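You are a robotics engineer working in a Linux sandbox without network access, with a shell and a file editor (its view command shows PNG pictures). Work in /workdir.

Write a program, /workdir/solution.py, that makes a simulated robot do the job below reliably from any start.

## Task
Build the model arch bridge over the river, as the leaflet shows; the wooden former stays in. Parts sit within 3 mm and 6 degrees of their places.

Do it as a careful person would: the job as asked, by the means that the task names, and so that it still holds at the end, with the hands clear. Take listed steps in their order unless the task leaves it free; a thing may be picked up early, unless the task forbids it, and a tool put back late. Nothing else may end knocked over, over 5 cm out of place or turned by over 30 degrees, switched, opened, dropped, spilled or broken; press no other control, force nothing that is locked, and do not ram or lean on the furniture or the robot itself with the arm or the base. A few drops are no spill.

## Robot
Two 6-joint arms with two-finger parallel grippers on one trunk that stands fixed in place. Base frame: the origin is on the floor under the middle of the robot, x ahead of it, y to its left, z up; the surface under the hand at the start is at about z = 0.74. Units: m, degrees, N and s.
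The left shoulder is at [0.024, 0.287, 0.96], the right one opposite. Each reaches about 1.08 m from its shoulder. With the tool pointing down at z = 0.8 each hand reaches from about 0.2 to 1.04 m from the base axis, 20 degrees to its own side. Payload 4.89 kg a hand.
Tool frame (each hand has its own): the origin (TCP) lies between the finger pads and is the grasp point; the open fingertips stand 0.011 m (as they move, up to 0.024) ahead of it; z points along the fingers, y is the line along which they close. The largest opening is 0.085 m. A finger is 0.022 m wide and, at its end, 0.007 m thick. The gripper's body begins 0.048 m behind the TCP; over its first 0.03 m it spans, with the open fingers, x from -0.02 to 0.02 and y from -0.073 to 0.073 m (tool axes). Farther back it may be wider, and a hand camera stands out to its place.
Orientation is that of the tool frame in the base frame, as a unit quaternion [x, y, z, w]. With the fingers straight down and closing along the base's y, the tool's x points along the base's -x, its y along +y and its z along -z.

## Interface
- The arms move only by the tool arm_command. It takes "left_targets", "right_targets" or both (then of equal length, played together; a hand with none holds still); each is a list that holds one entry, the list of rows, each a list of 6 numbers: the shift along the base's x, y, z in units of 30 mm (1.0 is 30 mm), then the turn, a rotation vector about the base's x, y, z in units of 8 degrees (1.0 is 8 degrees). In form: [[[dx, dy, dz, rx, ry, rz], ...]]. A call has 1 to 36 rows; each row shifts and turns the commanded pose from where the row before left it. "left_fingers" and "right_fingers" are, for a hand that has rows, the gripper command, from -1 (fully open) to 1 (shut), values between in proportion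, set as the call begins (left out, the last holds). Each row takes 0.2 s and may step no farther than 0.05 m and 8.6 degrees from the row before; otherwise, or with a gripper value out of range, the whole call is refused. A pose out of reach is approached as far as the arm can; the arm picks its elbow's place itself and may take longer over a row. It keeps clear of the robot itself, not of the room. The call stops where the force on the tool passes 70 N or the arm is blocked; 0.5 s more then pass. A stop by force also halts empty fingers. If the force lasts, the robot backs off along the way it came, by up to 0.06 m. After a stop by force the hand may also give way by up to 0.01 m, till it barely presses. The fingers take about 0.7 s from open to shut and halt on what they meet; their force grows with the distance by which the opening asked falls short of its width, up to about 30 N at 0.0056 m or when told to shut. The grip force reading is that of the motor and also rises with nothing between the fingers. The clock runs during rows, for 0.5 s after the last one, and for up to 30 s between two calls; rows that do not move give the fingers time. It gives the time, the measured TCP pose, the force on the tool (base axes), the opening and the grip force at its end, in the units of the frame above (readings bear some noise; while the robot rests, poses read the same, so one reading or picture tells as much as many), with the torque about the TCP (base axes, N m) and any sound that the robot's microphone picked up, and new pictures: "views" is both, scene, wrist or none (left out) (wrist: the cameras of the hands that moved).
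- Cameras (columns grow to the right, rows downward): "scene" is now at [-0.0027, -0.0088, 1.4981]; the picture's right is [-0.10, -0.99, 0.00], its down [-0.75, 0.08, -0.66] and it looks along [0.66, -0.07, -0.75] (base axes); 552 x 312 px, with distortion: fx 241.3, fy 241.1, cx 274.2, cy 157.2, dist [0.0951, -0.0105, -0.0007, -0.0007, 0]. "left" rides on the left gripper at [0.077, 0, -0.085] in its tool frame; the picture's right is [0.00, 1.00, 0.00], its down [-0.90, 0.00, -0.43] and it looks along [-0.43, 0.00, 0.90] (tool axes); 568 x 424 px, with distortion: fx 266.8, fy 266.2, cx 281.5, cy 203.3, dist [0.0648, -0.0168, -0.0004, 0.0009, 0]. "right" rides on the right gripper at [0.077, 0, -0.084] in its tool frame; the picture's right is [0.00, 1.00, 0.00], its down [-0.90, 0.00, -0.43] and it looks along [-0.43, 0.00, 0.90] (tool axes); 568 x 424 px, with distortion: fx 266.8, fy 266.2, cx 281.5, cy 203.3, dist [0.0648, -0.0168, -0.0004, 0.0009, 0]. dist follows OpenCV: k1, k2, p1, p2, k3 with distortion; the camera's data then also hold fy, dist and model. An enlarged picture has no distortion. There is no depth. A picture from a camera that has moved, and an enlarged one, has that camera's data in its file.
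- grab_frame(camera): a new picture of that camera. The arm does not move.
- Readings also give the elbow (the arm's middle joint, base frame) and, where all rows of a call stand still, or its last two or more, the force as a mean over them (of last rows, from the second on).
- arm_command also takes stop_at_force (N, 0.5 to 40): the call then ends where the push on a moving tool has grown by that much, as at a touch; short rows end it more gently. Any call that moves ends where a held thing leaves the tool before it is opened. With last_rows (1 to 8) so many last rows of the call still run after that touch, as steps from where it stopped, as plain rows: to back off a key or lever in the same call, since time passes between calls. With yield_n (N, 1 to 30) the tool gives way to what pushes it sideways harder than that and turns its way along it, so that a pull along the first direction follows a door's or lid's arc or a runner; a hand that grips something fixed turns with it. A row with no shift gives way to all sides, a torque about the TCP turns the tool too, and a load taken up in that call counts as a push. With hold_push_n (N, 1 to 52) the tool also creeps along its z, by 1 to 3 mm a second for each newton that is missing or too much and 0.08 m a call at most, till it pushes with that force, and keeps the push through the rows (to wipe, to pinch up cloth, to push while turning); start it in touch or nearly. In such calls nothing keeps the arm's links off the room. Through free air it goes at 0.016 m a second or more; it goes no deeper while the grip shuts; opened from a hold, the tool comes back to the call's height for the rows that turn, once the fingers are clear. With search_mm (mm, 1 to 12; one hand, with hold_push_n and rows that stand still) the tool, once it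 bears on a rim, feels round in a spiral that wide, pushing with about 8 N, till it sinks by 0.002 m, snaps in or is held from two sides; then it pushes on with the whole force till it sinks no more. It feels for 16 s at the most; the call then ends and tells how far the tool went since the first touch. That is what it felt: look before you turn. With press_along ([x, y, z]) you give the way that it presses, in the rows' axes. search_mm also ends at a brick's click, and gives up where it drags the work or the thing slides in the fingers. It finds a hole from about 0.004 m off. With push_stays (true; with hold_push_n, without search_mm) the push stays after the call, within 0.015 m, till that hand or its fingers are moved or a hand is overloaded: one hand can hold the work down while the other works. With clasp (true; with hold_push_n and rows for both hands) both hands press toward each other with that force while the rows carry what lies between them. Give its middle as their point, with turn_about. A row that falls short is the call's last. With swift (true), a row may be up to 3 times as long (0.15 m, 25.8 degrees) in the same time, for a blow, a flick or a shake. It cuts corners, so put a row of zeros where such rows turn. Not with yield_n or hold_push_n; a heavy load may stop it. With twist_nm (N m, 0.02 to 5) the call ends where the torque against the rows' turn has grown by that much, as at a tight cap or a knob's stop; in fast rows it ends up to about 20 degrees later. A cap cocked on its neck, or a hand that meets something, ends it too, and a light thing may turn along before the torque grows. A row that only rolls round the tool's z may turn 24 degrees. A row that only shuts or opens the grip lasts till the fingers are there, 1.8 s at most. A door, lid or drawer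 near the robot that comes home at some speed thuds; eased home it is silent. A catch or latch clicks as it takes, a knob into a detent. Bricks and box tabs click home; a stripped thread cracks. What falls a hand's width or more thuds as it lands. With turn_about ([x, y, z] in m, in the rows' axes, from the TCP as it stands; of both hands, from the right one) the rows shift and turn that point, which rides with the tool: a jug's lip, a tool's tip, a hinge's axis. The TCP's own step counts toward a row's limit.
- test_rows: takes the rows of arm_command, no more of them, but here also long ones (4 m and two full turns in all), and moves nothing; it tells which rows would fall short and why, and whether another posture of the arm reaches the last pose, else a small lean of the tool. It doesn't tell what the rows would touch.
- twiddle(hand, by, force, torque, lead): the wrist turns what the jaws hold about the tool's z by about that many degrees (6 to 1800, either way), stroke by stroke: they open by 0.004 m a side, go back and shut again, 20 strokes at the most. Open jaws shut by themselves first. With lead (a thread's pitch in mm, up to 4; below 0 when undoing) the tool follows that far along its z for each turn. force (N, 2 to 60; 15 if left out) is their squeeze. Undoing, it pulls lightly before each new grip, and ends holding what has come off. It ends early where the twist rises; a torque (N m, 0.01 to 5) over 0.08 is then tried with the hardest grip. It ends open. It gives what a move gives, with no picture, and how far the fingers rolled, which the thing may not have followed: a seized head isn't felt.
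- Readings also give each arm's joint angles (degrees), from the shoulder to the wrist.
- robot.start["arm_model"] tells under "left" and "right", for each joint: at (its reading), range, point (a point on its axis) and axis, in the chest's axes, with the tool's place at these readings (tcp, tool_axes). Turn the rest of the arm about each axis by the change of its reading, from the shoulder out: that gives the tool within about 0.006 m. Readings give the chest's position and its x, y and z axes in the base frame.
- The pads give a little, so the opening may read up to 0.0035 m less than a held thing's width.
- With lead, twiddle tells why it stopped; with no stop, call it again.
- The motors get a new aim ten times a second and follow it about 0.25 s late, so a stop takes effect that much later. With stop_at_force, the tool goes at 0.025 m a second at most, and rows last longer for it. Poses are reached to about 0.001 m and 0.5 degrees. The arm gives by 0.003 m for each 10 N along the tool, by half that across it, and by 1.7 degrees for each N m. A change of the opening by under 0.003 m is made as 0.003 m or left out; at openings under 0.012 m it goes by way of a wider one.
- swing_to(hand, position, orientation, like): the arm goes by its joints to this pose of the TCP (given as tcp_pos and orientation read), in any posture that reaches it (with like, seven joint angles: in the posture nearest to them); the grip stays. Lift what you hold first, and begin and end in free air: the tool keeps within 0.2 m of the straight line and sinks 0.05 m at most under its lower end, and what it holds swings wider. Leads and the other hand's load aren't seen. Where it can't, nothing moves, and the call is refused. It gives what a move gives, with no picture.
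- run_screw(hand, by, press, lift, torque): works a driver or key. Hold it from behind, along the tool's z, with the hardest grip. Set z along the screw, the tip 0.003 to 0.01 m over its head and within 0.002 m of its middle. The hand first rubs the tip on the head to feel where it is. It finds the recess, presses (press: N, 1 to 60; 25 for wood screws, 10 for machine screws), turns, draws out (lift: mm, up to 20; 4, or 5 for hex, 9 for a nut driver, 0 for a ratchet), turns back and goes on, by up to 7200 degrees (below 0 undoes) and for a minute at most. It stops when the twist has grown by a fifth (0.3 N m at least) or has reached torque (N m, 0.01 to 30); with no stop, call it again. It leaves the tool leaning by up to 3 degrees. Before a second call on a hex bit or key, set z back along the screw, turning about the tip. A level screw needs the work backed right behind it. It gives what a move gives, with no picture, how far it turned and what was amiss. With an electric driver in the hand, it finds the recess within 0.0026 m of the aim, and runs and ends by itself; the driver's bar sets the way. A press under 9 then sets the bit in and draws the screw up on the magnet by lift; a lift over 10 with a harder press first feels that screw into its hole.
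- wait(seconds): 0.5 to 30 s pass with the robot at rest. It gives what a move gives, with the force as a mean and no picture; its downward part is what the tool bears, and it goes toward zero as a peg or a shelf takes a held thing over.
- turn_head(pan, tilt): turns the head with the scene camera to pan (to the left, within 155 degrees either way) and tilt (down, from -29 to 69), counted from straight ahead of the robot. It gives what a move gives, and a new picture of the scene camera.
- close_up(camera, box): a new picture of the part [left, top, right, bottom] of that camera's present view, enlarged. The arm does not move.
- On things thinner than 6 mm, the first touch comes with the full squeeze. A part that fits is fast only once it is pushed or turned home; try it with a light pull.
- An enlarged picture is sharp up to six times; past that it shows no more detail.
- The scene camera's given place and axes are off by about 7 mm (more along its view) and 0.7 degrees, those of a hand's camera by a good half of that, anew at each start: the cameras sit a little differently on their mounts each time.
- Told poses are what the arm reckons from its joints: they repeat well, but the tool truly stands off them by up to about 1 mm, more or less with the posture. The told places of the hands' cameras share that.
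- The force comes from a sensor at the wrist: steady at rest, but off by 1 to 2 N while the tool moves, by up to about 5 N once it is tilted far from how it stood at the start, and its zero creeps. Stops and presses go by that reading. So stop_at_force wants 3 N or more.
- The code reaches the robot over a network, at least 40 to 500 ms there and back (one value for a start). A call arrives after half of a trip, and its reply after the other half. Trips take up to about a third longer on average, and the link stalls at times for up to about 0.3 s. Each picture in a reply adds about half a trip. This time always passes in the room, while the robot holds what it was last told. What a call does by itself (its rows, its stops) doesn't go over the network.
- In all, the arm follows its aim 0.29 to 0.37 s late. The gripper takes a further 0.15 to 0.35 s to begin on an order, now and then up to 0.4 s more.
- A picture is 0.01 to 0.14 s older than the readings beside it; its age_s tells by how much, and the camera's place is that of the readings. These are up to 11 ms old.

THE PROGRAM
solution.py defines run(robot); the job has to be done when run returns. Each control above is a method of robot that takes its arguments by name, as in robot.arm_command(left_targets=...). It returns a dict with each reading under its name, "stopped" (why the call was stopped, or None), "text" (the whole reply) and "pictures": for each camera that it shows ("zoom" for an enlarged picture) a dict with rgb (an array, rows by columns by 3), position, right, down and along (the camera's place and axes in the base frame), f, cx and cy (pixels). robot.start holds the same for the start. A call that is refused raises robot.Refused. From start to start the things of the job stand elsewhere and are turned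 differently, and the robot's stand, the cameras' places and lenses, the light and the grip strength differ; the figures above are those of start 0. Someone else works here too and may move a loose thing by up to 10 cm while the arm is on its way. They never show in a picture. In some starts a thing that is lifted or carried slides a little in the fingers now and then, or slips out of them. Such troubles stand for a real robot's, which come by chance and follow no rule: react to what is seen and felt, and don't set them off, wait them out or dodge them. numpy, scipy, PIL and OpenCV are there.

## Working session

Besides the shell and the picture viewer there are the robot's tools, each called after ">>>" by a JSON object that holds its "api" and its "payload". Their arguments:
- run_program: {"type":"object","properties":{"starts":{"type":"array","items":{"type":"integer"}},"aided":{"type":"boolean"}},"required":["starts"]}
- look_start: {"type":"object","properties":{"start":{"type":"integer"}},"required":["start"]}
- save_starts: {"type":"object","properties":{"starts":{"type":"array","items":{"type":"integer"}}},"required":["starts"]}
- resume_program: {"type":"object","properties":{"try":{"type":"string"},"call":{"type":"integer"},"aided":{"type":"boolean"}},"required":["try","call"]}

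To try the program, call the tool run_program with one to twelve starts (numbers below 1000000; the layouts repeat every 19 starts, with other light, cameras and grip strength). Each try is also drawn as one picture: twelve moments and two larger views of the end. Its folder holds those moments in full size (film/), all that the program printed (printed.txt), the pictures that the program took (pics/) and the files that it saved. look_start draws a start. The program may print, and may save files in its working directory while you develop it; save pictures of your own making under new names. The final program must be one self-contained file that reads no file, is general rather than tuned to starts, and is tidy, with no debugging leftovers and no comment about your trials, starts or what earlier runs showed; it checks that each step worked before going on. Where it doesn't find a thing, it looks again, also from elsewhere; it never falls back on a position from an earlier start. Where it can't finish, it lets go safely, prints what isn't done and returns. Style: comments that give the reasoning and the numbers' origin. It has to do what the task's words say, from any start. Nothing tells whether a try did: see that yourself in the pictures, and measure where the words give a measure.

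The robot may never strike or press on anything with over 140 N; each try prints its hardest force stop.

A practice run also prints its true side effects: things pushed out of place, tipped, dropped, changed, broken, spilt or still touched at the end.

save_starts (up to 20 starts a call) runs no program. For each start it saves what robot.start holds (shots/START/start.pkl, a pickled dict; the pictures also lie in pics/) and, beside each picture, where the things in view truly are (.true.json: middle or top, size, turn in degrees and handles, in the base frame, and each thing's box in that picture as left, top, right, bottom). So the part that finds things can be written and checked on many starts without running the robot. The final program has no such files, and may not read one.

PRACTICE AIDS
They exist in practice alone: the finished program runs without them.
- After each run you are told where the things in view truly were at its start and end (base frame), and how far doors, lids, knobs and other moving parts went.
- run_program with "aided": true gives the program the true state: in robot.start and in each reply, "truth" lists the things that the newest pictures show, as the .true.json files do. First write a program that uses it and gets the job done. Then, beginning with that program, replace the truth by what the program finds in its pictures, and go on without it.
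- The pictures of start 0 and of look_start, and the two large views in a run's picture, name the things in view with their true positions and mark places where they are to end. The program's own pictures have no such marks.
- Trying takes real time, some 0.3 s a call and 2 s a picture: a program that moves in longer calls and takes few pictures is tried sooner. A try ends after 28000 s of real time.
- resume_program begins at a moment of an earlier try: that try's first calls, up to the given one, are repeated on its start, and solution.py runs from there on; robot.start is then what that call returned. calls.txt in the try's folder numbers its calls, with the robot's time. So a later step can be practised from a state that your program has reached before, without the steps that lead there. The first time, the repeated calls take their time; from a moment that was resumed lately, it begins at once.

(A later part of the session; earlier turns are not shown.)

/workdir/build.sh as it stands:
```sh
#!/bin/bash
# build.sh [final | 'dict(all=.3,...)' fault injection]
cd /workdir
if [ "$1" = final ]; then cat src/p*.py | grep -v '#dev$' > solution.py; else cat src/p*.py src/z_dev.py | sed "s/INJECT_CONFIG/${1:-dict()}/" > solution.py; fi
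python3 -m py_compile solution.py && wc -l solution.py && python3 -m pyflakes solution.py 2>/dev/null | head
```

```bash
cd /workdir && cat src/p6_job.py | head -520
```

```text
# ------------------------------------------------------------ the workplace

def in_seat(seen, due, slack=0.0):
    """Whether a part lies in its seat, with a margin to the task's 3 mm and 6 degrees.

    A part on a pocket's rim, or a tree that leans in its hole, has a corner over
    4.5 mm off. The wedges have no pockets and can be off by any amount.
    """
    wedge = seen.shape in (SEGMENT, KEYSTONE)
    return apart(seen, due) < 3.2 + slack and not (wedge and norm(seen.middle - due.middle) > 2.4)


def box_round(things, margin):
    corners = np.vstack([thing.corners for thing in things])
    return (corners[:, None] + margin * np.vstack([np.eye(3), -np.eye(3)])).reshape(-1, 3)


class Workplace:
    """What stands where, and how the robot gets about and finds that out."""

    def __init__(self, robot):
        self.head = Head(robot, "scene")
        self.hands = {1: Hand(robot, "left", 1), -1: Hand(robot, "right", -1)}
        self.base = None
        self.fixtures, self.loose, self.built = [], [], []

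    @property
    def table(self):
        return self.base.pose[2, 3] if self.base else TABLE

    def things(self, but=None):
        return [thing for thing in self.fixtures + self.loose + self.built if thing is not but]

    def missing(self):
        counts = {shape: number - sum(thing.shape is shape for thing in self.loose + self.built)
                  for shape, number in KIT.items()}
        return {shape: number for shape, number in counts.items() if number > 0}

    def travel(self, hand, target, opening=None, rise=(0, 0)):
        """Take a hand to a pose. The other one is parked first, unless it holds something."""
        other, things = self.hands[-hand.side], self.things()
        if other.held:
            things += [other.load, Thing(gripper(other.opening).shape, other.tool)]
        elif target is not hand.home:
            self.park(other)
        # An empty hand keeps over the trees, in case one stands elsewhere by now.
        way = way_between(hand.side, hand.aim, target, max(hand.opening, opening or 0), things, self.table,
                          hand.held, rise, floor=0 if hand.held else self.table + 145)
        if way is None:
            raise Trouble(f"no free way for the {hand.name} hand")
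        hand.move(*way, tolerance=8, **({} if opening is None else hand.fingers(opening)))

    def park(self, *hands):
        for hand in hands or self.hands.values():
            if not hand.parked:
                self.travel(hand, hand.home)

    def view_from(self, hand, target, distance, heading, leans, aside=0.0):
        """Bring a hand's camera over a target, at the first lean that the arm can reach."""
        outward, points = unit((target - (60, 420 * hand.side, 0)) * (1, 1, 0)), cloud_of(self.things())
        for lean, swing in itertools.product(leans, (0, 20, -20, 40, -40)):
            sight = unit(outward * np.tan(np.radians(lean)) + Y * aside - Z)
            tool = hand.viewpoint(target, distance, sight, heading + swing)
            if (room_at(hand.side, tool, 85, points) > 25 and gripper(85).lowest(tool) > self.table + 125
                    and Posture(hand.side, tool).stretch < STRETCH - 8):
                self.travel(hand, tool, 85)
                return True
        return False

    def find_base(self):
        self.park()
        for pan, tilt in ((0, 46), (25, 46), (-25, 46), (0, 60)):
            self.head.face(pan, tilt)
            frame = turn(Z * pan) @ shift(z=TABLE)
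            places = grid(frame, (450, 1000), (-350, 350))
            view = self.head.look(places, 0.45)
            self.head.grey = grey_in(view, grid(frame, (600, 900), (-250, 250)))
            found = search([Finder(view, self.head.grey, places.mean(0))], {BASE: 1}, places, [])
            note("base", view, found)  #dev
            if found:
                self.base, = self.fixtures = found
                return
        raise Trouble("the base is nowhere in view")

    def calibrate(self):
        """Find each hand camera's mount and the base's pose from views all round the base."""
        # Until the leaflet has been found, the hands assume that it stands right behind the mat.
        self.fixtures = [self.base, Thing(LEAFLET, self.base.pose @ shift(y=-170))]
        places, shots = grid(self.base.pose, (-40, 40), (-40, 40)), []
        for hand in self.hands.values():
            for heading, distance, leans in ((-90, 250, (0, 15, 30)), (0, 270, (45, 35)), (90, 250, (0, 15, 30)),
                                             (180, 270, (0, 15, 30)), (0, 420, (10, 20, 30))):
                if self.view_from(hand, self.base.middle, distance, heading * hand.side, leans):
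                    view = hand.look(box_round([self.base], 35))
                    hand.grey = grey_in(view, grid(self.base.pose, (-170, 170), (-120, 100)))
                    guesses = Finder(view, hand.grey, self.base.middle).candidates(BASE, np.eye(4), places, 3)
                    seen = max((fitted([view], guess, [], (6, 6, 6, 1, 1, 3), reaches=(8, 5, 3, 2, 1))
                                for guess in guesses), key=lambda thing: thing.score)
                    note("calibrate", view, [seen], seen.score)  #dev
                    if seen.score > 0.6:
                        shots.append((hand, view, view.camera, seen.middle))
            if sum(shot[0] is hand for shot in shots) < 3:
                raise Trouble(f"the {hand.name} hand doesn't see the base from enough sides")
        start = shift(*(np.mean([shot[3] for shot in shots], axis=0) - self.base.middle) * (1, 1, 0)) @ self.base.pose

        def arrange(values):
            base = Thing(BASE, start @ shift(*values[12:15]) @ turn(Z * values[15]))
            mounts = {1: nudge(values[:6]), -1: nudge(values[6:12])}
            return [(view, shift(*hand.side * values[16:]) @ told @ mounts[hand.side], base)
                    for hand, view, told, _ in shots]

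        # Two mounts, the base, and half of what the arms differ by. The spreads
        # of mounts and arms are the robot's own figures.
        values, support = fit(arrange, [3, 3, 5, 0.5, 0.5, 0.5] * 2 + [5, 5, 1, 1] + [0.5] * 3,
                              reaches=(8, 6, 4, 2.5, 1.5, 1, 0.7))
        note("mounts", values, support, arrange(values)[0][2].middle, difference(np.eye(4), arrange(values)[0][2].pose)[5])  #dev
        if support < 0.6:
            raise Trouble("the hands' views of the base don't agree")
        for hand, mount in ((self.hands[1], values[:6]), (self.hands[-1], values[6:12])):
            hand.mount, hand.offset = nudge(mount), hand.side * values[16:]
            hand.aim = shift(*hand.offset) @ hand.aim
        seen, self.base.pose = self.base.pose, arrange(values)[0][2].pose
        self.head.mount = inv(self.head.told()) @ self.base.pose @ inv(seen) @ self.head.told()

    def align(self, view, spread):
        """Correct a view's camera on the base. Returns the change."""
        camera = view.camera
        return nudge(fit(lambda values: [(view, camera @ nudge(values), self.base)], spread, self.built)[0])

    def hand_finder(self, side, about, heading=0, aside=0.0, size=250):
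        """A list with a finder for a hand's picture of the table round a point, empty if out of reach."""
        hand, about = self.hands[side], np.r_[about[:2], self.table]
        if not self.view_from(hand, about, 180 + size, heading, (0, 10, 20, 30, 40), aside):
            return []
        view = hand.look(grid(pose(about), (-size, size), (-size, size), size), 280 / size)
        self.align(view, [0.7] * 3 + [0.1] * 3)
        return [Finder(view, hand.grey, about)]

    def head_finder(self, points, detail):
        """A list with a finder for the head's picture of the points."""
        self.park()
        view = self.head.look(np.vstack([points, box_round([self.base], 20)]), detail)
        self.head.mount = self.head.mount @ self.align(view, [4, 4, 6, 0.4, 0.4, 0.4])
        return [Finder(view, self.head.grey, self.base.middle)]

    def whole_finder(self):
        return self.head_finder(apply(self.base.pose, block((-520, 380), (-270, 340), (0, 110))), 0.8)

    def survey(self):
        """Find the fixtures and the parts, which all stand upright at first."""
        frame = self.base.pose
        finders = [finder for side in (-1, 1) for finder in self.hand_finder(side, apply(frame, (170 * side, 20, 0)))]
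        finders += self.whole_finder()
        self.fixtures = [self.base]
        self.fixtures += search(finders[-1:], {LEAFLET: 1}, grid(frame, (-200, 200), (-280, -120)), self.fixtures)
        self.fixtures += search(finders[-1:], {RACK: 1, STAND: 1}, grid(frame, (-520, 380), (-150, 150)), self.fixtures)
        self.loose = search(finders, KIT, grid(frame, *WORKPLACE), self.fixtures)
        for finder in finders:  #dev
            note("survey", finder.view, self.things())  #dev
        self.search_all_over()

    def find_missing(self, finders, places):
        """Look for missing parts, flat on the table first, then on or against other things."""
        if self.missing() and finders:
            found = search(finders, self.missing(), places, self.things(), fallen=True)
            note("missing", finders[0].view, found, [rest_of(thing) for thing in found])  #dev
            self.loose += found

    def search_all_over(self):
        """Look for missing parts with the head, then with the hands: behind, beside and before the base."""
        if not self.missing():
            return
        frame = self.base.pose
        whole = self.whole_finder()
        self.find_missing(whole, grid(frame, *WORKPLACE))
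        for (x, y, heading), side in itertools.product(((100, -120, -90), (260, 0, 90), (130, 220, 0)), (1, -1)):
            if self.missing():
                about = apply(frame, (x * side, y, 0))
                self.find_missing(self.hand_finder(side, about, heading * side) + whole,
                                  grid(pose(about), (-220, 220), (-220, 220)))

    def on_model(self, thing):
        footprint = apply(inv(self.base.pose), thing.cloud) * (1, 1, 0) + 6 * Z
        return (outside(BASE.solids, footprint) < -3).any()

    def recheck(self, finders, thing):
        """Forget a part that the pictures don't show; a built one that has left its seat is loose again."""
        others, views, seen = self.things(thing), [finder.view for finder in finders], thing
        built = thing in self.built
        # Too little shows of a covered part to fit it, but enough to tell whether it is there.
        if not any(overlap(Thing(thing.shape, shift(z=height) @ thing.pose), other)
                   for other in others for height in (10, 20)):
            seen = refound(views, thing, others) if built else fitted(views, thing, others, ON_TABLE)
        score, shown = verdict(finders, refitted(finders, seen, others), others)
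        score /= np.sqrt(np.clip(shown, 0.01, 1))
        note("recheck", thing.shape.name, built, score, shown, seen.score, apart(seen, thing), norm(seen.middle - thing.middle))  #dev
        if shown < (0.15 if built else 0.7):
            return
        # The parts under a built one add up to 1 mm to its offset.
        if score < CONVINCING or not (built and (shown < 0.7 or in_seat(seen, thing, slack=1))):
            (self.built if built else self.loose).remove(thing)
            if score >= CONVINCING:
                self.loose.append(seen)

    def take_stock(self, site):
        """Check the parts round a place where something may have moved, and look for missing ones."""
        site = np.r_[site[:2], self.table]
        side, square = 1 if site[1] > 0 else -1, grid(pose(site), (-200, 200), (-200, 200))
        # Two views from either side see past the bridge and give depth.
        finders = self.hand_finder(side, site, 0, -0.35 * side, 200)
        finders += self.hand_finder(-side, site, 0, 0.35 * side, 200)
        finders += self.head_finder(np.vstack([square, square + 110 * Z]), 1.1)
        for finder in finders:  #dev
            note("stock", finder.view, self.things(), "grey", finder.grey, "site", site, len(self.fixtures), len(self.loose))  #dev
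        self.find_missing(finders, square)
        known = len(self.things())
        for thing in self.loose + self.built[::-1]:
            self.recheck(finders, thing)
        if len(self.things()) < known:
            self.find_missing(finders, square)
        self.search_all_over()


# ----------------------------------------------------------------- the job

class Builder(Workplace):
    def __init__(self, robot):
        super().__init__(robot)
        self.preparations = [self.find_base, self.calibrate, self.survey, self.lay_out]
        self.steps = []    # (shape, seats in the room)
        self.sites = []    # places that want a look, since something may have moved there
        self.setbacks = 0  # troubles since the last part was seated
        self.random = np.random.default_rng(0)

    def lay_out(self):
        self.steps = [(shape, [self.base.pose @ seat for seat in seats]) for shape, seats in STEPS]

    def open_steps(self):
        """The steps that aren't done, each with its empty seats."""
        steps = [(shape, [seat for seat in seats if not any(thing.pose is seat for thing in self.built)])
                 for shape, seats in self.steps]
        return [step for step in steps if step[1]]

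    # -- choosing a carry

    def options(self, thing):
        """A thing's grasps and the hands for it. After setbacks, chance brings other choices up."""
        found, scatter = grasps(thing, self.table), 3 * np.clip(self.setbacks - 1, 0, 4)
        for grasp in found:
            grasp.cost += self.random.uniform(0, scatter)
        return found, [(1.5 * hand.parked + self.random.uniform(0, scatter), side)
                       for side, hand in self.hands.items()]

    def first(self, offers, others, accept=lambda move: True):
        """The first of the offered moves that has a free way, trying each side and goal once."""
        tried = set()
        for move in itertools.islice(offers, 300):
            if (move.side, id(move.goal)) in tried or len(tried) > 8:
                continue
            tried.add((move.side, id(move.goal)))
            start = self.hands[move.side].aim if move.grasp.tool is None else move.grasp.tool
            if way_between(move.side, start, shift(z=HOVER) @ move.put, move.grasp.width,
                           [thing for thing in others if thing is not move.thing], self.table,
                           Thing(move.thing.shape, move.grasp.grip), (25, 3)) and accept(move):
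                return move
        return None

    def to_seat(self, things, seats, others, options=None):
        goals, offers = [(0, seat) for seat in seats], []
        for thing in things:
            found, sides = options or self.options(thing)
            offers.append(moves(thing, found, goals, [other for other in others if other is not thing], self.table, sides))
        return self.first(heapq.merge(*offers), others)

    def free_spots(self, thing, others):
        """(cost, point) for the roomiest spots on the table before the base."""
        places = grid(self.base.pose, (-260, 260), (40, 280), 20)
        places = places[(places[:, 0] > 430) & (norm((places - thing.middle)[:, :2], axis=1) > 40)]
        room = KDTree(cloud_of(others)[:, :2]).query(places[:, :2])[0]
        costs = (thing.shape.radius + 90 - room).clip(0) / 6 + norm(places - thing.middle, axis=1) / 100
        spots = []
        for k in np.argsort(costs):
            if len(spots) < 5 and all(norm(places[k] - spot) > 70 for _, spot in spots):
                spots.append((costs[k], places[k]))
        return spots

    def to_table(self, thing, most_turns, others, options=None, accept=lambda move: True):
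        """A carry to a free spot that leaves the thing as near to upright as can be."""
        shape, near = thing.shape, KDTree(cloud_of(others)[:, :2])
        found, sides = options or self.options(thing)
        for turns in sorted(set(turns_needed(shape))):
            if turns > most_turns:
                break
            goals = []
            for rest in itertools.compress(rests(shape), np.equal(turns_needed(shape), turns)):
                yaws = range(0, 360, 30) if turns or shape.alike else [0]
                for (cost, spot), yaw in itertools.product(self.free_spots(thing, others), yaws):
                    goal = Thing(shape, pose(spot) @ turn(Z * yaw) @ landing(thing, rest))
                    if (near.query(goal.cloud[::10, :2])[0].min() > 20
                            and abs(apply(inv(self.base.pose), goal.corners)[:, 0]).max() < 300):
                        goals.append((cost, goal.pose))
            move = self.first(moves(thing, found, goals, others, self.table, sides), others, accept)
            if move:
                return move
        return None

    def onward(self, thing, seats, others):
        """An action that seats a thing or brings it nearer to upright, or None."""
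        turns = turns_needed(thing.shape)[rest_of(thing)]
        move = self.to_seat([thing], seats, others)
        if np.isinf(turns) and not move:
            for _, spot in self.free_spots(thing, others):
                for plan in handovers(thing, others, self.table, spot):
                    return functools.partial(self.hand_over, thing, *plan)
            return None
        move = move or self.to_table(thing, turns - 1, others)
        return move and functools.partial(self.carry, move)

    def aside(self, thing, accept=lambda move: True):
        """An action that takes a thing to a free spot, or None."""
        move = self.to_table(thing, np.inf, self.things(thing), accept=accept)
        return move and functools.partial(self.carry, move)

    def eases(self, relay, move, seats):
        """Whether setting a part down in between spares it an awkward carry to its seat."""
        better = self.to_seat([Thing(move.thing.shape, relay.goal)], seats, self.things(move.thing))
        return better and better.cost < move.cost - 10

    def choices(self, shape, seats):
        """What could be done next for a step, the best first; None for what turns out not to work."""
        parts = [thing for thing in self.loose if thing.shape is shape]
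        # Whatever lies on the model comes off first, the topmost before the rest.
        for thing in sorted(filter(self.on_model, self.loose), key=lambda thing: -thing.middle[2]):
            if thing in parts and any(apart(thing, Thing(shape, seat)) < 15 for seat in seats):
                yield self.onward(thing, seats, self.things(thing))
            yield self.aside(thing)
        move = self.to_seat(parts, seats, self.things())
        if move and move.cost > 20:
            yield self.aside(move.thing, lambda relay: self.eases(relay, move, seats))
        yield move and functools.partial(self.carry, move)
        for thing in parts:
            yield self.onward(thing, seats, self.things(thing))
        for thing in parts:
            yield self.aside(thing, lambda move: self.onward(Thing(shape, move.goal), seats, self.things(thing)))
        for thing in parts:
            sites = np.array([thing.middle] + [seat[:3, 3] for seat in seats])
            distance = {other: KDTree(sites).query(other.cloud)[0].min() for other in self.loose if other is not thing}
            neighbours = [other for other in sorted(distance, key=distance.get) if distance[other] < 150]
            # The nearest neighbours are thought away one after the other, till that helps.
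            for count in range(1, min(len(neighbours), 5) + 1):
                rest = [other for other in self.things(thing) if other not in neighbours[:count]]
                if self.onward(thing, seats, rest) or self.to_table(thing, np.inf, rest):
                    yield self.aside(neighbours[count - 1])
                    break
        for thing in parts:
            best = min(drags(thing, self.things(thing), self.table), key=lambda way: way[0], default=None)
            yield best and functools.partial(self.drag, thing, *best[1:])

    # -- one carry

    def confirm(self, hand, thing):
        """Measure a loose thing with the hand's camera; it is forgotten if it isn't there."""
        view = hand.look(box_round([thing], 22))
        finder, others = Finder(view, hand.grey, thing.middle), self.things(thing)
        seen = fitted([view], thing, others, ON_TABLE)
        score = finder.judged(seen, others)[0]
        note("confirm", view, [seen], score, seen.score, difference(thing.pose, seen.pose)[[0, 1, 5]])  #dev
        if score < 0.4 or seen.score < 0.55:
            self.loose.remove(thing)
            raise Trouble(f"the {thing.shape.name} isn't where it was thought to be", thing.middle)
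        upright_tree = not thing.shape.alike and not rest_of(thing)
        thing.pose = shift(*seen.middle - thing.middle) @ thing.pose if upright_tree else seen.pose

    def pick(self, hand, thing, grasp, opening):
        lift, before = lift_over(thing, grasp), Thing(thing.shape, thing.pose)
        self.travel(hand, raised(grasp.tool, lift), opening)
        self.confirm(hand, thing)
        if apart(before, thing) > 5:
            raise Trouble(f"the {thing.shape.name} lies a little elsewhere")
        tool = thing.pose @ inv(before.pose) @ grasp.tool
        hand.move(raised(tool, lift))
        if hand.feel(tool, 4, 12):
            hand.move(raised(tool, lift))
            raise Trouble(f"the fingers met something on the way down to the {thing.shape.name}", thing.middle)
        self.loose.remove(thing)
        if not hand.grip(thing.shape, grasp, tool):
            hand.open_to(opening)
            hand.move(raised(tool, lift))
            raise Trouble(f"the fingers didn't shut on the {thing.shape.name}'s width", thing.middle)

    def two_views(self, hand, shown, guides):
        """Views of things by a hand and by the head, and how the guides lie off their places in them."""
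        near = hand.look(box_round(shown, 30))
        far = self.head.look(box_round(shown, 45), screens=hand.screens)
        frame, far_camera = pose(shown[-1].middle), far.camera

        def offset(values):
            return frame @ shift(*values[:3]) @ turn(Z * values[3]) @ inv(frame)

        def arrange(values):
            cameras = (near, near.camera), (far, offset(values) @ far_camera @ shift(*values[4:]))
            return [(view, camera, Thing(thing.shape, offset(values) @ thing.pose))
                    for view, camera in cameras for thing in guides]

        rest = [thing for thing in self.things() if thing not in guides] + shown[:1]
        values, _ = fit(arrange, [1.2, 1.2, 0.6, 0.3, 1, 1, 1], rest, reaches=(3, 2, 1.5, 1, 0.7))
        note("guides", values, _)  #dev
        return [near, far], offset(values)

    def measure_grip(self, hand, goal, guides):
        """Measure how the held thing sits. Returns the goal, corrected on its guides in the same pictures."""
        tool, load = hand.tool, hand.load
        views, offset = self.two_views(hand, [load, Thing(load.shape, goal)], guides)
        # The pads let a thing slide along them and turn about their axis, a round one about
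        # any. Its weight does most of that, so the leaps spread downward.
        stiff = 0.4 if load.shape.alike else 1.5
        down = unit(-tool[2, :3] * (1, 0, 1))
        seen = load
        for far in (1, 2):
            leaps = [far * np.r_[sunk * down + across * np.cross(Y, down), turned * Y] for sunk, across, turned
                     in itertools.product((0, 5, 10), (0, -5, 5), (0, -5, 5, -10, 10))]
            if seen.score < 0.72:
                seen = max(seen, best_fit(views, load, self.things(), (2, 0.8, 2, stiff, 3, stiff), tool, leaps),
                           key=lambda thing: thing.score)
        note("over", views[0], [seen] + [Thing(t.shape, offset @ t.pose) for t in guides], difference(hand.held.pose, inv(tool) @ seen.pose), seen.score)  #dev
        note("overhead", views[1], [seen] + [Thing(t.shape, offset @ t.pose) for t in guides])  #dev
        hand.held = Thing(load.shape, inv(tool) @ seen.pose, seen.score)
        return offset @ goal

    def lower(self, hand, put, beyond):
        """Lower the held thing until it bears. Returns how far it stays above its place."""
        hand.move(shift(z=HOVER - 8) @ put, stop_at_force=12)
        free = hand.force  #dev
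        hand.feel(shift(z=-beyond) @ put, 0.7, 10)
        note("seat", difference(put, hand.tool), hand.force - free)  #dev
        return hand.tool[2, 3] - put[2, 3]

    def let_go(self, hand, opening):
        hand.play([shift(z=1.0) @ hand.aim])  # takes most of the push off, so that nothing springs away
        hand.open_to(opening)
        hand.move(raised(hand.aim, HOVER + 25))

    def seat(self, hand, move):
        """Put the held part home in its seat, and check it there."""
        shape, place = hand.held.shape, move.put @ move.grasp.grip
        guides = [thing for thing in self.built if thing.shape is DECK] if shape is PARAPET else [self.base] + self.built
        points = cloud_of(self.things(), place[:3, 3])
        # The pockets take a part from 1.4 mm off; their rims stand 3.5 mm or more over the seats.
        for trial in ((0, 0), (0, 0), (1.5, 0), (-1.5, 0), (0, 1.5), (0, -1.5)):
            put = shift(*trial) @ self.measure_grip(hand, place, guides) @ inv(hand.held.pose)
            if hand.held.score < 0.55 or any(room_at(hand.side, shift(z=height) @ place @ inv(hand.held.pose), move.release, points) < 0.5
                   for height in (0, HOVER)):
                raise Trouble(f"the {shape.name} has slid too far in the fingers to be seated")
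            if self.lower(hand, put, 2.5) < 2:
                break
            hand.move(shift(z=HOVER) @ put)
        else:
            raise Trouble(f"the {shape.name} doesn't go home", place[:3, 3])
        self.let_go(hand, move.release)
        thing = Thing(shape, move.goal)
        views, offset = self.two_views(hand, [thing], guides)
        due = Thing(shape, offset @ thing.pose)
        seen = refound(views, due, self.things())
        note("placed", views[0], [seen], seen.score, apart(seen, due), seen.middle - due.middle, difference(due.pose, seen.pose)[3:])  #dev
        note("placedhead", views[1], [seen])  #dev
        self.built.append(thing)
        if seen.score < 0.65 or not in_seat(seen, due):
            raise Trouble(f"the {shape.name} doesn't look right in its seat", thing.middle)
        self.setbacks = 0

    def set_down(self, hand, move):
        """Put the held thing on the table, and check it there."""
        shape, place = hand.held.shape, move.put @ move.grasp.grip
        self.measure_grip(hand, place, [])
        self.lower(hand, place @ inv(hand.held.pose), 3)
        self.let_go(hand, move.release)
        thing = Thing(shape, place)
        thing.pose = pose(thing.middle) @ upending(-place[:3, :3] @ rests(shape)[rest_of(thing)][2, :3]
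                                                   ) @ shift(*-thing.middle) @ place
        thing.pose = shift(z=self.table - thing.corners[:, 2].min()) @ thing.pose
        self.loose.append(thing)
        self.confirm(hand, thing)

    def carry(self, move):
        hand, seats = self.hands[move.side], [seat for _, seats in self.steps for seat in seats]
        note("move", move.thing.shape.name, hand.name, move.thing.middle, rest_of(move.thing), move.cost, "to", move.goal[:3, 3], move.grasp.tool is not None and move.grasp.tool[:3, 2], move.put[:3, 2], move.opening, move.release)  #dev
        if not hand.held:
            self.pick(hand, move.thing, move.grasp, move.opening)
            if self.on_model(move.thing):
                self.sites.append(self.base.middle)  # it may have hidden some damage
        self.travel(hand, shift(z=HOVER) @ move.put @ move.grasp.grip @ inv(hand.held.pose), rise=(25, 3))
        (self.seat if any(move.goal is seat for seat in seats) else self.set_down)(hand, move)

    def unload(self, hand, seats=()):
        """Bring what a hand holds to one of the seats if it can be done, or else to the table."""
        options = [Grasp(None, hand.held.pose, hand.width)], [(0, hand.side)]
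        move = (self.to_seat([hand.load], seats, self.things(), options)
                or self.to_table(hand.load, np.inf, self.things(), options))
        if not move:
            raise Trouble(f"no place to put the {hand.held.shape.name} down")
        self.carry(move)

    def hand_over(self, thing, side, give, opening, place, take):
        """Pass a thing from hand to hand, which turns it about an axis that no single grasp can."""
        giver, taker, shape = self.hands[side], self.hands[-side], thing.shape
        note("handover", shape.name, giver.name, thing.middle, place[:3, 3], give.grip[:3, 3], take.grip[:3, 3])  #dev
        self.pick(giver, thing, give, opening)
        self.travel(giver, place @ inv(giver.held.pose), rise=(25, 0))
        self.measure_grip(giver, place, [])
        self.travel(taker, giver.load.pose @ inv(take.grip) @ shift(z=-80), take.width + 20)
        taker.move(taker.aim @ shift(z=40))
        giver.play([giver.aim])
        view = taker.look(box_round([giver.load], 20))
        view.screens += giver.screens
        seen = fitted([view], giver.load, [], (2, 2, 2, 2, 2, 2))
        note("taking", view, [seen], seen.score, difference(giver.load.pose, seen.pose))  #dev
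        tool = seen.pose @ inv(take.grip)
        taker.move(tool @ shift(z=-40))
```

```bash
cd /workdir && sed -n 520,640p src/p6_job.py; cat src/z_dev.py; cat lg.sh tr.py
```

```text
        taker.move(tool @ shift(z=-40))
        if taker.feel(tool, 4, 10) or not taker.grip(shape, take, tool):
            taker.open_to(take.width + 20)
            taker.move(tool @ shift(z=-80))
            raise Trouble(f"the {taker.name} hand couldn't take the {shape.name} over")
        giver.open_to(give.width + 20)
        giver.move(giver.aim @ shift(z=-80))
        self.park(giver)
        needed, seats = self.open_steps()[0]
        self.unload(taker, seats if needed is shape else ())

    def drag(self, thing, side, tool, slide):
        """Slide a thing over the table with the rubber of the shut fingertips."""
        hand, before = self.hands[side], Thing(thing.shape, thing.pose)
        note("drag", thing.shape.name, hand.name, tool[:3, 3], tool[:3, 2], slide)  #dev
        self.travel(hand, shift(z=30) @ tool, 0)
        self.confirm(hand, thing)
        if apart(before, thing) > 5:
            raise Trouble(f"the {thing.shape.name} lies a little elsewhere")
        hand.move(shift(z=8) @ tool)
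        free = hand.force  #dev
        hand.feel(shift(z=-2) @ tool, 0.7, 8)
        note("press", hand.force - free, difference(tool, hand.tool))  #dev
        hand.feel(shift(*slide) @ hand.aim, 4, 20)
        note("dragged", hand.force - free, difference(tool, hand.tool))  #dev
        hand.move(shift(z=30) @ hand.aim)
        thing.pose = shift(*slide) @ thing.pose
        self.confirm(hand, thing)

    # -- the whole

    def next_part(self):
        shape, seats = self.open_steps()[0]
        # If a part has been knocked out, those of the later steps come off again. The trees stand clear.
        number = next(k for k, (_, step) in enumerate(self.steps) if any(seat is seats[0] for seat in step))
        later = [seat for _, step in self.steps[number + 1:-1] for seat in step]
        for thing in self.built[:]:
            if any(thing.pose is seat for seat in later):
                self.built.remove(thing)
                self.loose.append(Thing(thing.shape, thing.pose.copy()))
        if not any(thing.shape is shape for thing in self.loose):
            self.search_all_over()
        for thing, seat in itertools.product(self.loose, seats):
            if thing.shape is shape and in_seat(thing, Thing(shape, seat)):  # it has fallen into place
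                self.loose.remove(thing)
                self.built.append(Thing(shape, seat))
                return
        action = next(filter(None, self.choices(shape, seats)), None)
        if not action:
            raise Trouble(f"no {shape.name} can be brought to its seat")
        action()

    def advance(self):
        """Do the next thing that is due."""
        holders = [hand for hand in self.hands.values() if hand.held]
        if self.preparations:
            self.preparations[0]()
            del self.preparations[0]
        elif holders:
            self.unload(holders[0])
        elif self.sites:
            self.take_stock(self.sites[0])
            del self.sites[0]
        else:
            self.next_part()
            if not self.open_steps():
                self.sites.append(self.base.middle)

    def attempt(self, action, *arguments):
        try:
            action(*arguments)
        except Trouble as trouble:
            print(f"Setback: {trouble}.")
            note("TROUBLE", trouble)  #dev
            self.setbacks += 1
            if trouble.site is not None and not self.preparations:
                self.sites.append(trouble.site)

    def put_down_here(self, hand):
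        """The last resort: lower the held thing onto whatever is under it."""
        hand.feel(shift(z=self.table - 2 - hand.load.corners[:, 2].min()) @ hand.aim, 3, 5)
        self.let_go(hand, hand.width + 9)

    def build(self):
        # The 15 parts take about 20 rounds; the rest is for setbacks.
        for _ in range(100):
            if self.setbacks > 10 or not (self.preparations or self.sites or self.open_steps()):
                break
            self.attempt(self.advance)
        for hand in self.hands.values():
            for ending in (self.unload, self.put_down_here):
                if hand.held:
                    self.attempt(ending, hand)
            self.attempt(self.park, hand)
        if self.preparations:
            print("Not done: the whole bridge.")
        for shape, seats in self.open_steps():
            print(f"Not done: {len(seats)} x {shape.name}.")
        note("end", len(self.built))  #dev


def run(robot):
    Builder(robot).build()


import time as _time, pickle as _pickle, os as _os
_N={'k':0,'t':_time.time(),'truth':{},'hit':{}}
np.set_printoptions(precision=2,suppress=True,linewidth=200)
INJECT=INJECT_CONFIG
_run=run
def run(robot):
    _N['robot']=robot;_N['rng']=np.random.default_rng(int(robot.start['pictures']['scene']['rgb'].sum())+INJECT.get('seed',0))
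    class Spy:
        def __getattr__(s,n):
            a=getattr(robot,n)
            if not callable(a) or isinstance(a,type): return a
            def f(**k):
                r=a(**k);_N['calls']=_N.get('calls',0)+1;_N['clock']=r.get('clock',_N.get('clock'))
                if r.get('truth'): _N['truth']=r['truth'];_pickle.dump((_N['calls'],_N['k'],r['truth']),open('truth.pkl','ab'))
                return r
            return f
    try: _run(Spy())
    except Exception:
        import traceback;note('CRASH',traceback.format_exc());print('CRASH',traceback.format_exc()[-300:])
_travel=Workplace.travel
def _t(self,hand,target,opening=None,rise=(0,0)):
    if hand.held and rise==(25,3) and INJECT:
        n=hand.held.shape.name
        if not _N['hit'].get(n) and len(_N['hit'])<INJECT.get('most',99) and _N['rng'].random()<INJECT.get(n,INJECT.get('all',0)): _N['hit'][n]=1;_N['armed']=True
    return _travel(self,hand,target,opening,rise)
Workplace.travel=_t
_play=Hand.play
def _p(self,poses,**o):
    if self.held and _N.get('armed') and len(poses)>8:
        _N['armed']=False;a,b=INJECT.get('at',(0,1));k=int(np.clip(_N['rng'].uniform(a,b)*len(poses),3,len(poses)-4))
        _play(self,poses[:k],**o);h,w=self.held,self.width;note('INJECT',h.shape.name,self.load.middle,k,len(poses));self.held=None
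        _play(self,poses[k:k+3],**self.fingers(min(w+25,85)));self.held=h
        _play(self,[poses[k+2]]*4,**self.fingers(0))
    return _play(self,poses,**o)
Hand.play=_p
_print=print
def print(*a,**k):
    if k or not str(a[0]).startswith('Setback'): _print(*a,**k)
def note(tag,*a):
    out=[]
    if a and isinstance(a[0],View):
        v,things=a[:2];a=a[2:];_N['k']+=1;out.append(f"#{_N['k']}")
        _pickle.dump(dict(rgb=v.rgb.clip(0,255).astype(np.uint8),camera=v.camera,f=v.f,centre=v.centre,screens=v.screens,things=[(t.shape.name,t.pose) for t in things],extra=a),open(f"n{_N['k']:03d}_{tag}.pkl",'wb'))
        if tag in('base','missing','askew') or tag=='survey' and v.rgb.shape[1]>600: out+=[f'{t.shape.name[:9]} {t.score:.2f} {t.middle.round()};' for t in things]
    for x in a: out.append(f'{x:.2f}' if isinstance(x,(float,np.floating)) else str(x))
    print(f"[{_N.get('calls',0)} {_N.get('clock') or 0:.0f}s {_time.time()-_N['t']:.0f}r]",tag,*out,flush=True,file=open('log.txt','a'))
#!/bin/bash
# lg.sh run : the noteworthy lines of each start's log
for d in /workdir/runs/$1*; do echo "== $(basename $d)"; python3 - $d <<'Q'
import sys,re
L=open(sys.argv[1]+'/log.txt').read().split('\n')
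num=lambda s:[float(x) for x in re.findall(r'-?\d+\.?\d*',s)]
crash=False
for i,l in enumerate(L):
    w=l.split('] ',1)[-1];t=w.split(' ')[0];show=t in('TROUBLE','CRASH','missing','handover','drag','press','dragged','taking','end','INJECT','askew') or (l and not l.startswith('[') and i>len(L)-9)
    if t=='mounts': show=num(w)[19]<.9
    if t=='over':
        n=num(w);show=max(abs(n[1]),abs(n[2]))>2.5 or abs(n[3])>8 or max(map(abs,n[4:7]))>3 or n[7]<.78
    if t=='confirm': n=num(w);show=n[1]<.5 or n[2]<.65
    if t=='placed': n=num(w);show=n[1]<.75 or n[2]>2.4
    if t=='seat': n=num(w);show=abs(n[2])>1.6 or n[8]<1.5
    if t=='recheck': n=num(w);show=(n[0]<.5 or n[3]>2.4) and n[1]>.5
    if t=='move':
        n=num(w);show=n[3]>0 or n[4]>16 or n[7]<742
    if show:
        l=re.sub(r'^\[(\d+) \d+s (\d+)r\]',r'\1/\2',l);l=re.sub(r'(\d{2,})\.\d*',r'\1',l)
        print(re.sub(r' +',' ',l).replace('[ ','[')[:int(__import__('os').environ.get('W',130))])
Q
done
# tr.py run : from truth.pkl (aided runs), each part's last true miss from its seat
import pickle,sys,glob,numpy as np
def truths(d):
    f=open(d+'/truth.pkl','rb');L=[]
    while True:
        try:L.append(pickle.load(f))
        except EOFError:return L
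SEAT={'brick abutment':[(0,80,773),(0,-80,773)],'curved brick spandrel':[(0,68,815),(0,-68,815)],'wooden arch former':[(0,0,780)],'brick arch segment':[(0,48.6,797),(0,-48.6,797),(0,26.6,813),(0,-26.6,813)],'keystone':[(0,0,819)],'road deck':[(0,0,834)],'parapet wall':[(20,0,846),(-20,0,846)],'model poplar tree':[(54,92,795),(54,-92,795)]}
if __name__=='__main__':
  for d in sorted(glob.glob('runs/'+sys.argv[1]+'*')):
    L=truths(d);T=[x for c,k,t in L[-8:] for x in t if x['name'] in SEAT]
    f=[x for x in T if 'former' in x['name']][-1]['centre'];B=np.array([round((f[0]*1000-5.6)/50)*50+5.6,round((f[1]*1000-19.75)/50)*50+19.75,0]);o=[]
    for n,S in SEAT.items():
        for s in S:
            c=[(np.linalg.norm(np.array(x['centre'])*1000-B-s),x['tilt']) for x in T if x['name']==n];c=[x for x in c if x[0]<12][-1:] or [(99,0)]
            o.append(f"{n.split()[-1][:2]}{c[0][0]:.1f}"+(f"/{c[0][1]}" if c[0][1] and 'seg' not in n else ''))
    print(d[5:],*o)
```

```bash
cd /workdir && cat src/p5_robot.py
```

```text
# --------------------------------------------------------------- the robot

class Trouble(Exception):
    """A step didn't work. The message says what was seen or felt, `site` where things may have moved."""

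    def __init__(self, message, site=None):
        super().__init__(message)
        self.site = site


def camera_pose(picture):
    axes = Rotation.from_matrix(np.c_[picture["right"], picture["down"], picture["along"]])
    return pose(1000 * np.asarray(picture["position"]), axes.as_matrix())


class Camera:
    """Takes enlarged pictures, which are sharper than plain ones and free of distortion."""

    def __init__(self, robot, name):
        self.robot, self.name, self.plain = robot, name, robot.start["pictures"][name]
        self.mount = np.eye(4)  # from the told pose to the true one
        self.grey = None

    def told(self, picture=None):
        return camera_pose(self.plain)

    def look(self, points, detail=0.0, screens=()):
        """A view of the points, from as many pictures as `detail` pixels per mm take."""
        local = apply(inv(self.told() @ self.mount), points)
        flat = (local[:, :2] / local[:, 2:].clip(20)).clip(-1.3, 1.3)
        squared = (flat ** 2).sum(1, keepdims=True)
        k1, k2 = self.plain["dist"][:2]
        pixels = flat * (1 + k1 * squared + k2 * squared ** 2) * self.plain["f"] + (self.plain["cx"], self.plain["cy"])
        size = np.array(self.plain["rgb"].shape[1::-1])
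        low, high = np.clip([pixels.min(0), pixels.max(0)], 0, size - 1)
        counts = np.ceil((high - low) / size * detail * local[:, 2].mean() / self.plain["f"]).clip(1)
        half = np.maximum((high - low) / counts / 2 + 3, size / 12)  # six times is the most that helps
        views = []
        for tile in np.ndindex(*counts.astype(int)):
            middle = low + (np.add(tile, 0.5)) * (high - low) / counts
            box = np.clip([middle - half, middle + half], 0, size - 1).round().astype(int)
            picture = self.robot.close_up(camera=self.name, box=box.ravel().tolist())["pictures"]["zoom"]
            views.append(View(picture["rgb"], self.told(picture) @ self.mount, picture["f"],
                              (picture["cx"], picture["cy"]), screens))
        return stitched(views)


class Head(Camera):
    def face(self, pan, tilt):
        self.plain = self.robot.turn_head(pan=pan, tilt=tilt)["pictures"]["scene"]


class Hand(Camera):
    """One arm with its gripper and its camera."""

    def __init__(self, robot, name, side):
        super().__init__(robot, name)
        self.side, self.reply = side, robot.start
        self.offset = np.zeros(3)  # of the true tool from the told one
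        self.aim = self.tool  # rows add up on the commanded pose, so it is tracked here
        self.held = None      # a thing, with its pose in the tool's frame
        self.width = 0.0      # the opening at which the fingers shut on it
        self.home = pose((400, 580 * side, 1080), np.diag([-1.0, 1, -1]))  # out of the head's view

    @property
    def tool(self):
        return pose(1000 * np.array(self.reply[self.name + "_tcp_pos"]) + self.offset,
                    Rotation.from_quat(self.reply[self.name + "_orientation"]).as_matrix())

    @property
    def opening(self):
        return 1000 * self.reply[self.name + "_opening"]

    @property
    def force(self):
        return np.array(self.reply[self.name + "_wrist_force"])

    @property
    def parked(self):
        return norm(self.tool[:3, 3] - self.home[:3, 3]) < 20

    @property
    def load(self):
        """The held thing, with its pose in the room."""
        return Thing(self.held.shape, self.tool @ self.held.pose)

    @property
    def screens(self):
        """Hand and arm, as they hide things from other cameras."""
        return [(gripper(self.opening).solids, self.tool), (Posture(self.side, self.tool).solids, np.eye(4))]

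    def told(self, picture=None):
        # A picture's axes are told more finely than the tool's, but its place fits the TCP worse.
        lens = self.tool @ LENS
        return pose(lens[:3, 3], camera_pose(picture)[:3, :3]) if picture else lens

    def look(self, points, detail=0.0):
        fingers_and_palm = gripper(self.opening).solids[:5]
        return super().look(points, detail, [(fingers_and_palm, self.tool)])

    def play(self, poses, **options):
        """Pass through the poses, one each 0.2 s. Returns why the arm stopped early, or None."""
        rows = []
        for start, end in zip([self.aim] + poses, poses):
            row = difference(start, end) / (30, 30, 30, 8, 8, 8)
            parts = int(max(norm(row[:3]), norm(row[3:])) / 1.05) + 1  # a row may turn 8.6 degrees
            rows += [(row / parts).tolist()] * parts
        for first in range(0, len(rows), 36):
            try:
                self.reply = self.robot.arm_command(**{self.name + "_targets": [rows[first:first + 36]]}, **options)
            except self.robot.Refused as refusal:
                raise Trouble(f"the {self.name} arm refused: {refusal}") from refusal
            self.aim, stopped = self.tool, self.reply["stopped"]
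            if stopped:  #dev
                note("stopped", self.name, stopped[:70], self.force, self.tool[:3, 3], self.opening)  #dev
            if self.held and (self.opening < self.width - 4 or "left the tool" in (stopped or "")):
                lost, self.held = self.load, None
                raise Trouble(f"the {lost.shape.name} is no longer in the fingers", lost.middle)
            if stopped:
                return stopped
        self.aim = poses[-1]
        return None

    def move(self, *corners, tolerance=3, **options):
        """Go through free air along straight lines, easing round the corners."""
        poses = []
        for start, end in zip((self.aim, *corners), corners):
            line = between(self.side, start, end, 15, 3.5)
            poses += line[:1] + line[2:-1:2] + line[-1:] * 2
        end = corners[-1]
        stopped = self.play(poses, **options)
        if not stopped and norm(difference(end, self.tool)) > 2:
            stopped = self.play([end] * 5)  # a stretched arm is slow to arrive
        if not stopped and norm(difference(end, self.tool)) > 2:
            self.aim = self.tool
            stopped = self.play([end] * 5)
        miss = difference(end, self.tool)
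        if stopped or norm(miss) > tolerance:
            self.aim = self.tool
            raise Trouble(stopped or f"the {self.name} arm fell short by {miss.round(1)}", self.tool[:3, 3])
        # Half of what is left counts as a lasting offset of the commanded pose.
        self.aim = shift(*miss[:3] / 2) @ pose(end[:3, 3], turn(miss[3:] / 2)[:3, :3] @ end[:3, :3])

    def feel(self, target, step, force):
        """Go straight to a pose in short rows, up to a push of `force` N."""
        return self.play(between(self.side, self.aim, target, step, 1), stop_at_force=force)

    def fingers(self, opening):
        """The option that asks for an opening; the command runs from 85.2 mm down to 0."""
        return {self.name + "_fingers": float(np.clip(1 - opening / 42.6, -1, 1))}

    def open_to(self, opening):
        self.held = None
        self.play([self.aim] * 4, **self.fingers(opening))

    def grip(self, shape, grasp, tool):
        """Shut on a thing for which the hand should be at `tool`. False if the width is wrong."""
        self.open_to(0)
        note("shut", self.opening, grasp.width, self.force, difference(tool, self.tool))  #dev
        if abs(self.opening - grasp.width) < 4:
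            # The pads centre the thing between them; along them it keeps the arm's miss.
            miss = (inv(self.tool) @ tool)[:3, 3] * (1, 0, 1)
            self.held, self.width = Thing(shape, shift(*miss) @ grasp.grip), self.opening
        return self.held is not None

    def viewpoint(self, target, distance, sight, heading):
        """The tool pose whose camera sees a target along `sight`, with the fingers toward `heading`."""
        ahead = turn(Z * heading)[:3, 0]
        right = unit(np.cross(sight, ahead)) * -1
        # 6 degrees above the picture's middle, the target stays clear of the fingers.
        camera = pose(target - distance * sight, np.c_[right, np.cross(sight, right), sight]) @ turn(X * -6)
        return camera @ inv(LENS)
```

```bash
cd /workdir && grep -n "Shape(" src/p1_shapes.py | head -20; cat t13.py | head -50
```

```text
295:    return Shape(name, [prism(mirrored([(11.8, 0), (15.6, 17.8)]), depth)], paint, alike=2,
301:BASE = Shape(
308:ABUTMENT = Shape(
315:FORMER = Shape(
324:SPANDREL = Shape(
331:DECK = Shape(
337:PARAPET = Shape(
342:TREE = Shape(
350:STAND = Shape("tree stand", [block((-48, 48), (-16, 16), (0, 13.5))], lambda p, n: "wood",
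352:RACK = Shape(
358:LEAFLET = Shape(
# offline planner test: t13.py layouts...
from dv import *
import sys
class Fake:
    start=dict(pictures=dict(scene=0,left=0,right=0),left_tcp_pos=[.4,.58,1.08],right_tcp_pos=[.4,-.58,1.08],left_orientation=[0,1,0,0],right_orientation=[0,1,0,0])
def settle(shape,place):
    thing=Thing(shape,place)
    thing.pose = pose(thing.middle) @ upending(-place[:3, :3] @ rests(shape)[rest_of(thing)][2, :3]) @ shift(*-thing.middle) @ place
    thing.pose = shift(z=740 - thing.corners[:, 2].min()) @ thing.pose
    return thing
def simulate(fx,loose,stopat=None,built=0,hook=None):
    b=Builder(Fake());b.base=fx[0];b.fixtures=fx;b.loose=loose;b.steps=[(sh,[b.base.pose@x for x in se]) for sh,se in STEPS];o=[]
    tl=lambda T:round(float(angle_between(-T[2,:3],Z)))
    for k in range(40):
        if not b.open_steps(): break
        shape,seats=b.open_steps()[0]
        if hook: hook(b,shape,o)
        t1=time.time();a=next(filter(None,b.choices(shape,seats)),None);dt=time.time()-t1
        if not a:
            o.append(f'{shape.name[:4].upper()}:NONE({dt:.0f}s)');b.loose.remove([t for t in b.loose if t.shape is shape][0]);b.built.append(Thing(shape,seats[0]));continue
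        if a.func.__name__=='hand_over':
            t,side,give,op,place,take=a.args;b.loose.remove(t);o.append(f'{t.shape.name[:4]}:HO({dt:.0f}s)')
            h=b.hands[-side];h.aim=place@inv(take.grip);opt=[Grasp(None,take.grip,take.width)],[(0,-side)];T=Thing(t.shape,place)
            m=b.to_seat([T],seats,b.things(),opt) or b.to_table(T,np.inf,b.things(),opt)
            if not m: o.append('NOPUT');b.built.append(Thing(shape,seats[0]));continue
        elif a.func.__name__=='drag':
            t=a.args[0];t.pose=shift(*a.args[-1])@t.pose;o.append(f'{t.shape.name[:4]}:DRAG({dt:.0f}s)');continue
        else:
            m=a.args[0];b.loose.remove(m.thing)
        if any(m.goal is x for x in seats):
            b.built.append(Thing(shape,m.goal))
            if m.cost>13 or dt>15: o.append(f"{shape.name[:4]}:{'LR'[m.side<0]}{m.cost:.0f}/t{tl(m.grasp.tool) if m.grasp.tool is not None else '-'},{tl(m.put)}({dt:.0f}s)")
        else:
            t=settle(m.thing.shape,m.put@m.grasp.grip);b.loose.append(t);o.append(f'{t.shape.name[:4]}:T{rest_of(m.thing)}>{rest_of(t)}({dt:.0f}s)')
    return o
if __name__=='__main__':
    for s in map(int,sys.argv[1:]):
        t0=time.time();o=simulate(fixtures(s),true_things(s));print(s,f'{time.time()-t0:.0f}s',' '.join(o),flush=True)
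```

```bash
cd /workdir && sed -n 290,382p src/p1_shapes.py; nproc; ./build.sh 'dict(deck=.6,parapet=.7,all=.12,most=3,at=(.1,1),seed=1)'
```

```text
    return "brick" if wall and point[2] > 4 else "stone"


def voussoir(name, depth, paint):
    """One of the five wedges of the arch, lying on its inner face."""
    return Shape(name, [prism(mirrored([(11.8, 0), (15.6, 17.8)]), depth)], paint, alike=2,
                 grips=[(Y, depth, [(0, 0, 14)]),
                        (Z, 17.8, [(0, y, 8.9) for y in (0, -12, 12)]),
                        (X, 31.2, [(0, 0, 15)])])


BASE = Shape(
    "base", [block((-122, 122), (-72, 48), (0, 13.5))],
    lambda p, n: "river" if abs(p[0]) < 42.2 and abs(p[1]) > 18 and n[2] > 0.9 else "grass",
    marks=[rectangle((-44.7, 44.7), (-16.7, 16.7), 13.5),
           rectangle((-42.2, 42.2), (-72, 48), 13.5)]
    + [rectangle((49.2 * side, 110.6 * side), (-22.7, 22.7), 13.5) for side in (-1, 1)]
    + [circle(92 * side, -54, 13.5, 4.75, 12) for side in (-1, 1)])
ABUTMENT = Shape(
    "abutment",
    [chamfered(prism([(-30.2, 0), (30.2, 0), (30.2, 44), (-14.4, 44), (-30.2, 35)], 43.8), 1.3),
     peg(12, 44, 7)], masonry,
    grips=[(Y, 43.6, [(0, 0, 29), (12, 0, 29), (-12, 0, 29), (0, 0, 20)]),
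           (X, 60.4, [(0, y, 27) for y in (0, -10, 10)]),
           (Z, 44, [(-5, y, 22) for y in (0, -10, 10)])])
FORMER = Shape(
    "former",
    [chamfered(prism(mirrored([(44, 0), (44, 8.5)]), 32), 1.3),
     prism(mirrored([(44, 8.5), (49.4, 32.3), (33.6, 49.9), (11.9, 59.6)]), 32)],
    lambda p, n: "wood" if abs(n[1]) < 0.9 or p[2] > 51 or p[2] < 7 else None, alike=2,
    grips=[(Y, 32, [(0, 0, 47), (-20, 0, 45), (20, 0, 45), (0, 0, 30)]),
           (Z, 59.6, [(0, y, 29.8) for y in (0, -6, 6)])])
SEGMENT = voussoir("arch segment", 43.2, lambda p, n: "tile" if n[2] > 0.9 or abs(n[1]) > 0.9 else "stone")
KEYSTONE = voussoir("keystone", 46.1, lambda p, n: "cream")
SPANDREL = Shape(
    "spandrel",
    [prism([(-1.8, 0), (42, 0), (42, 36.5), (-23.2, 36.5), (-23.2, 23.9)], 43.4),
     prism([(-23.2, 23.9), (-23.2, 36.5), (-42, 36.5), (-42, 32.3)], 43.4),
     peg(24, 36.5, 9)], masonry,
    grips=[(Y, 43.4, [(10, 0, 24), (26, 0, 24), (-6, 0, 27), (14, 0, 16)]),
           (Z, 36.5, [(6, y, 18.25) for y in (0, -10, 10)])])
DECK = Shape(
    "deck", [block((-112, 112), (-27.5, 27.5), (0, 11.7))], lambda p, n: "road", alike=2,
    marks=[rectangle((-100.7, 100.7), (15.4 * side, 24.6 * side), 11.7) for side in (-1, 1)]
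    + [rectangle((86 * side, 98 * side), (-6, 6), 11.7) for side in (-1, 1)],
    grips=[(Y, 55, [(x, 0, 11.7) for x in (0, -30, 30, -60, 60, -90, 90)]),
           (Z, 11.7, [(x, y, 5.85) for x in (0, -60, 60) for y in (-22, 22)])])
PARAPET = Shape(
    "parapet", [chamfered(block((-100, 100), (-4.25, 4.25), (0, 21.7)), 1)],
    lambda p, n: "brick" if abs(n[1]) > 0.9 and 4 < p[2] < 19 else "stone", alike=2,
    grips=[(Y, 8.5, [(x, 0, 19) for x in (0, -30, 30, -60, 60, -85, 85)]),
           (Z, 22, [(x, 0, 11) for x in (0, -60, 60)])])
TREE = Shape(
    "tree", [lathe([(3.1, 0), (4.2, 1), (4.2, 33)]),
             lathe([(4.2, 33), (13.9, 37.7), (14.9, 62), (10.1, 83.6), (2, 102)])],
    lambda p, n: "bark" if p[2] < 33 else "leaf", alike=0,
    grips=[(Y, 29.8, [(0, 0, 59)])])

# Things that have to stay untouched, measured with the head camera to about 2 mm:
# the trees' stand, the next kit's rack of walls, and the leaflet, which leans back.
STAND = Shape("tree stand", [block((-48, 48), (-16, 16), (0, 13.5))], lambda p, n: "wood",
              marks=[circle(x, 0, 13.5, 4.75, 12) for x in (-30, 30)], alike=2)
RACK = Shape(
    "rack", [block((-86.5, 86.5), (-82, 82), (0, 12))]
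    + [prism(mirrored([(35.5, 12), (35.5, 66), (8, 96)]), 6) + (42.5, y, 0) for y in (-70, 0, 70)]
    + [block((-77, -17), (y - 3, y + 3), (12, 64)) for y in (-70, -23, 23, 70)],
    lambda p, n: "wood" if p[2] <= 12 else "brick" if p[1] < 10 and p[0] > 0 and n[1] > 0.9 else None)
LEAN = turn(X * 30)
LEAFLET = Shape(
    "leaflet", [apply(LEAN, block((-211.5, 211.5), (-3, 0), (0, 305)))],
    lambda p, n: None if n[1] < 0.5 or p[2] > 235 else "white" if min(p[0] % 101, -p[0] % 101) < 5
    else "print" if abs(abs(p[0]) % 101 - 50) < 25 and abs(p[2] % 76.5 - 38) < 9 else None)


def arch(angle):
    """A wedge's seat: its inner face lies 56.5 mm from the arch's centre."""
    return shift(z=13.6) @ turn(Y * angle) @ shift(z=56.5)


def either_end(x, z):
    return [shift(x, 0, z), shift(-x, 0, z) @ turn(Z * 180)]


# The leaflet's steps: a part's shape and its seats in the base's frame.
STEPS = [(ABUTMENT, either_end(80, 8)),
         (FORMER, [shift(z=10)]),
         (SEGMENT, [arch(48), arch(-48)]),
         (SEGMENT, [arch(24), arch(-24)]),
         (KEYSTONE, [arch(0)]),
         (SPANDREL, either_end(68, 52)),
         (DECK, [shift(z=88.4)]),
         (PARAPET, [shift(0, -20, 95.3), shift(0, 20, 95.3)]),
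         (TREE, [shift(92, -54, 4), shift(-92, -54, 4)])]
2
2116 solution.py
```

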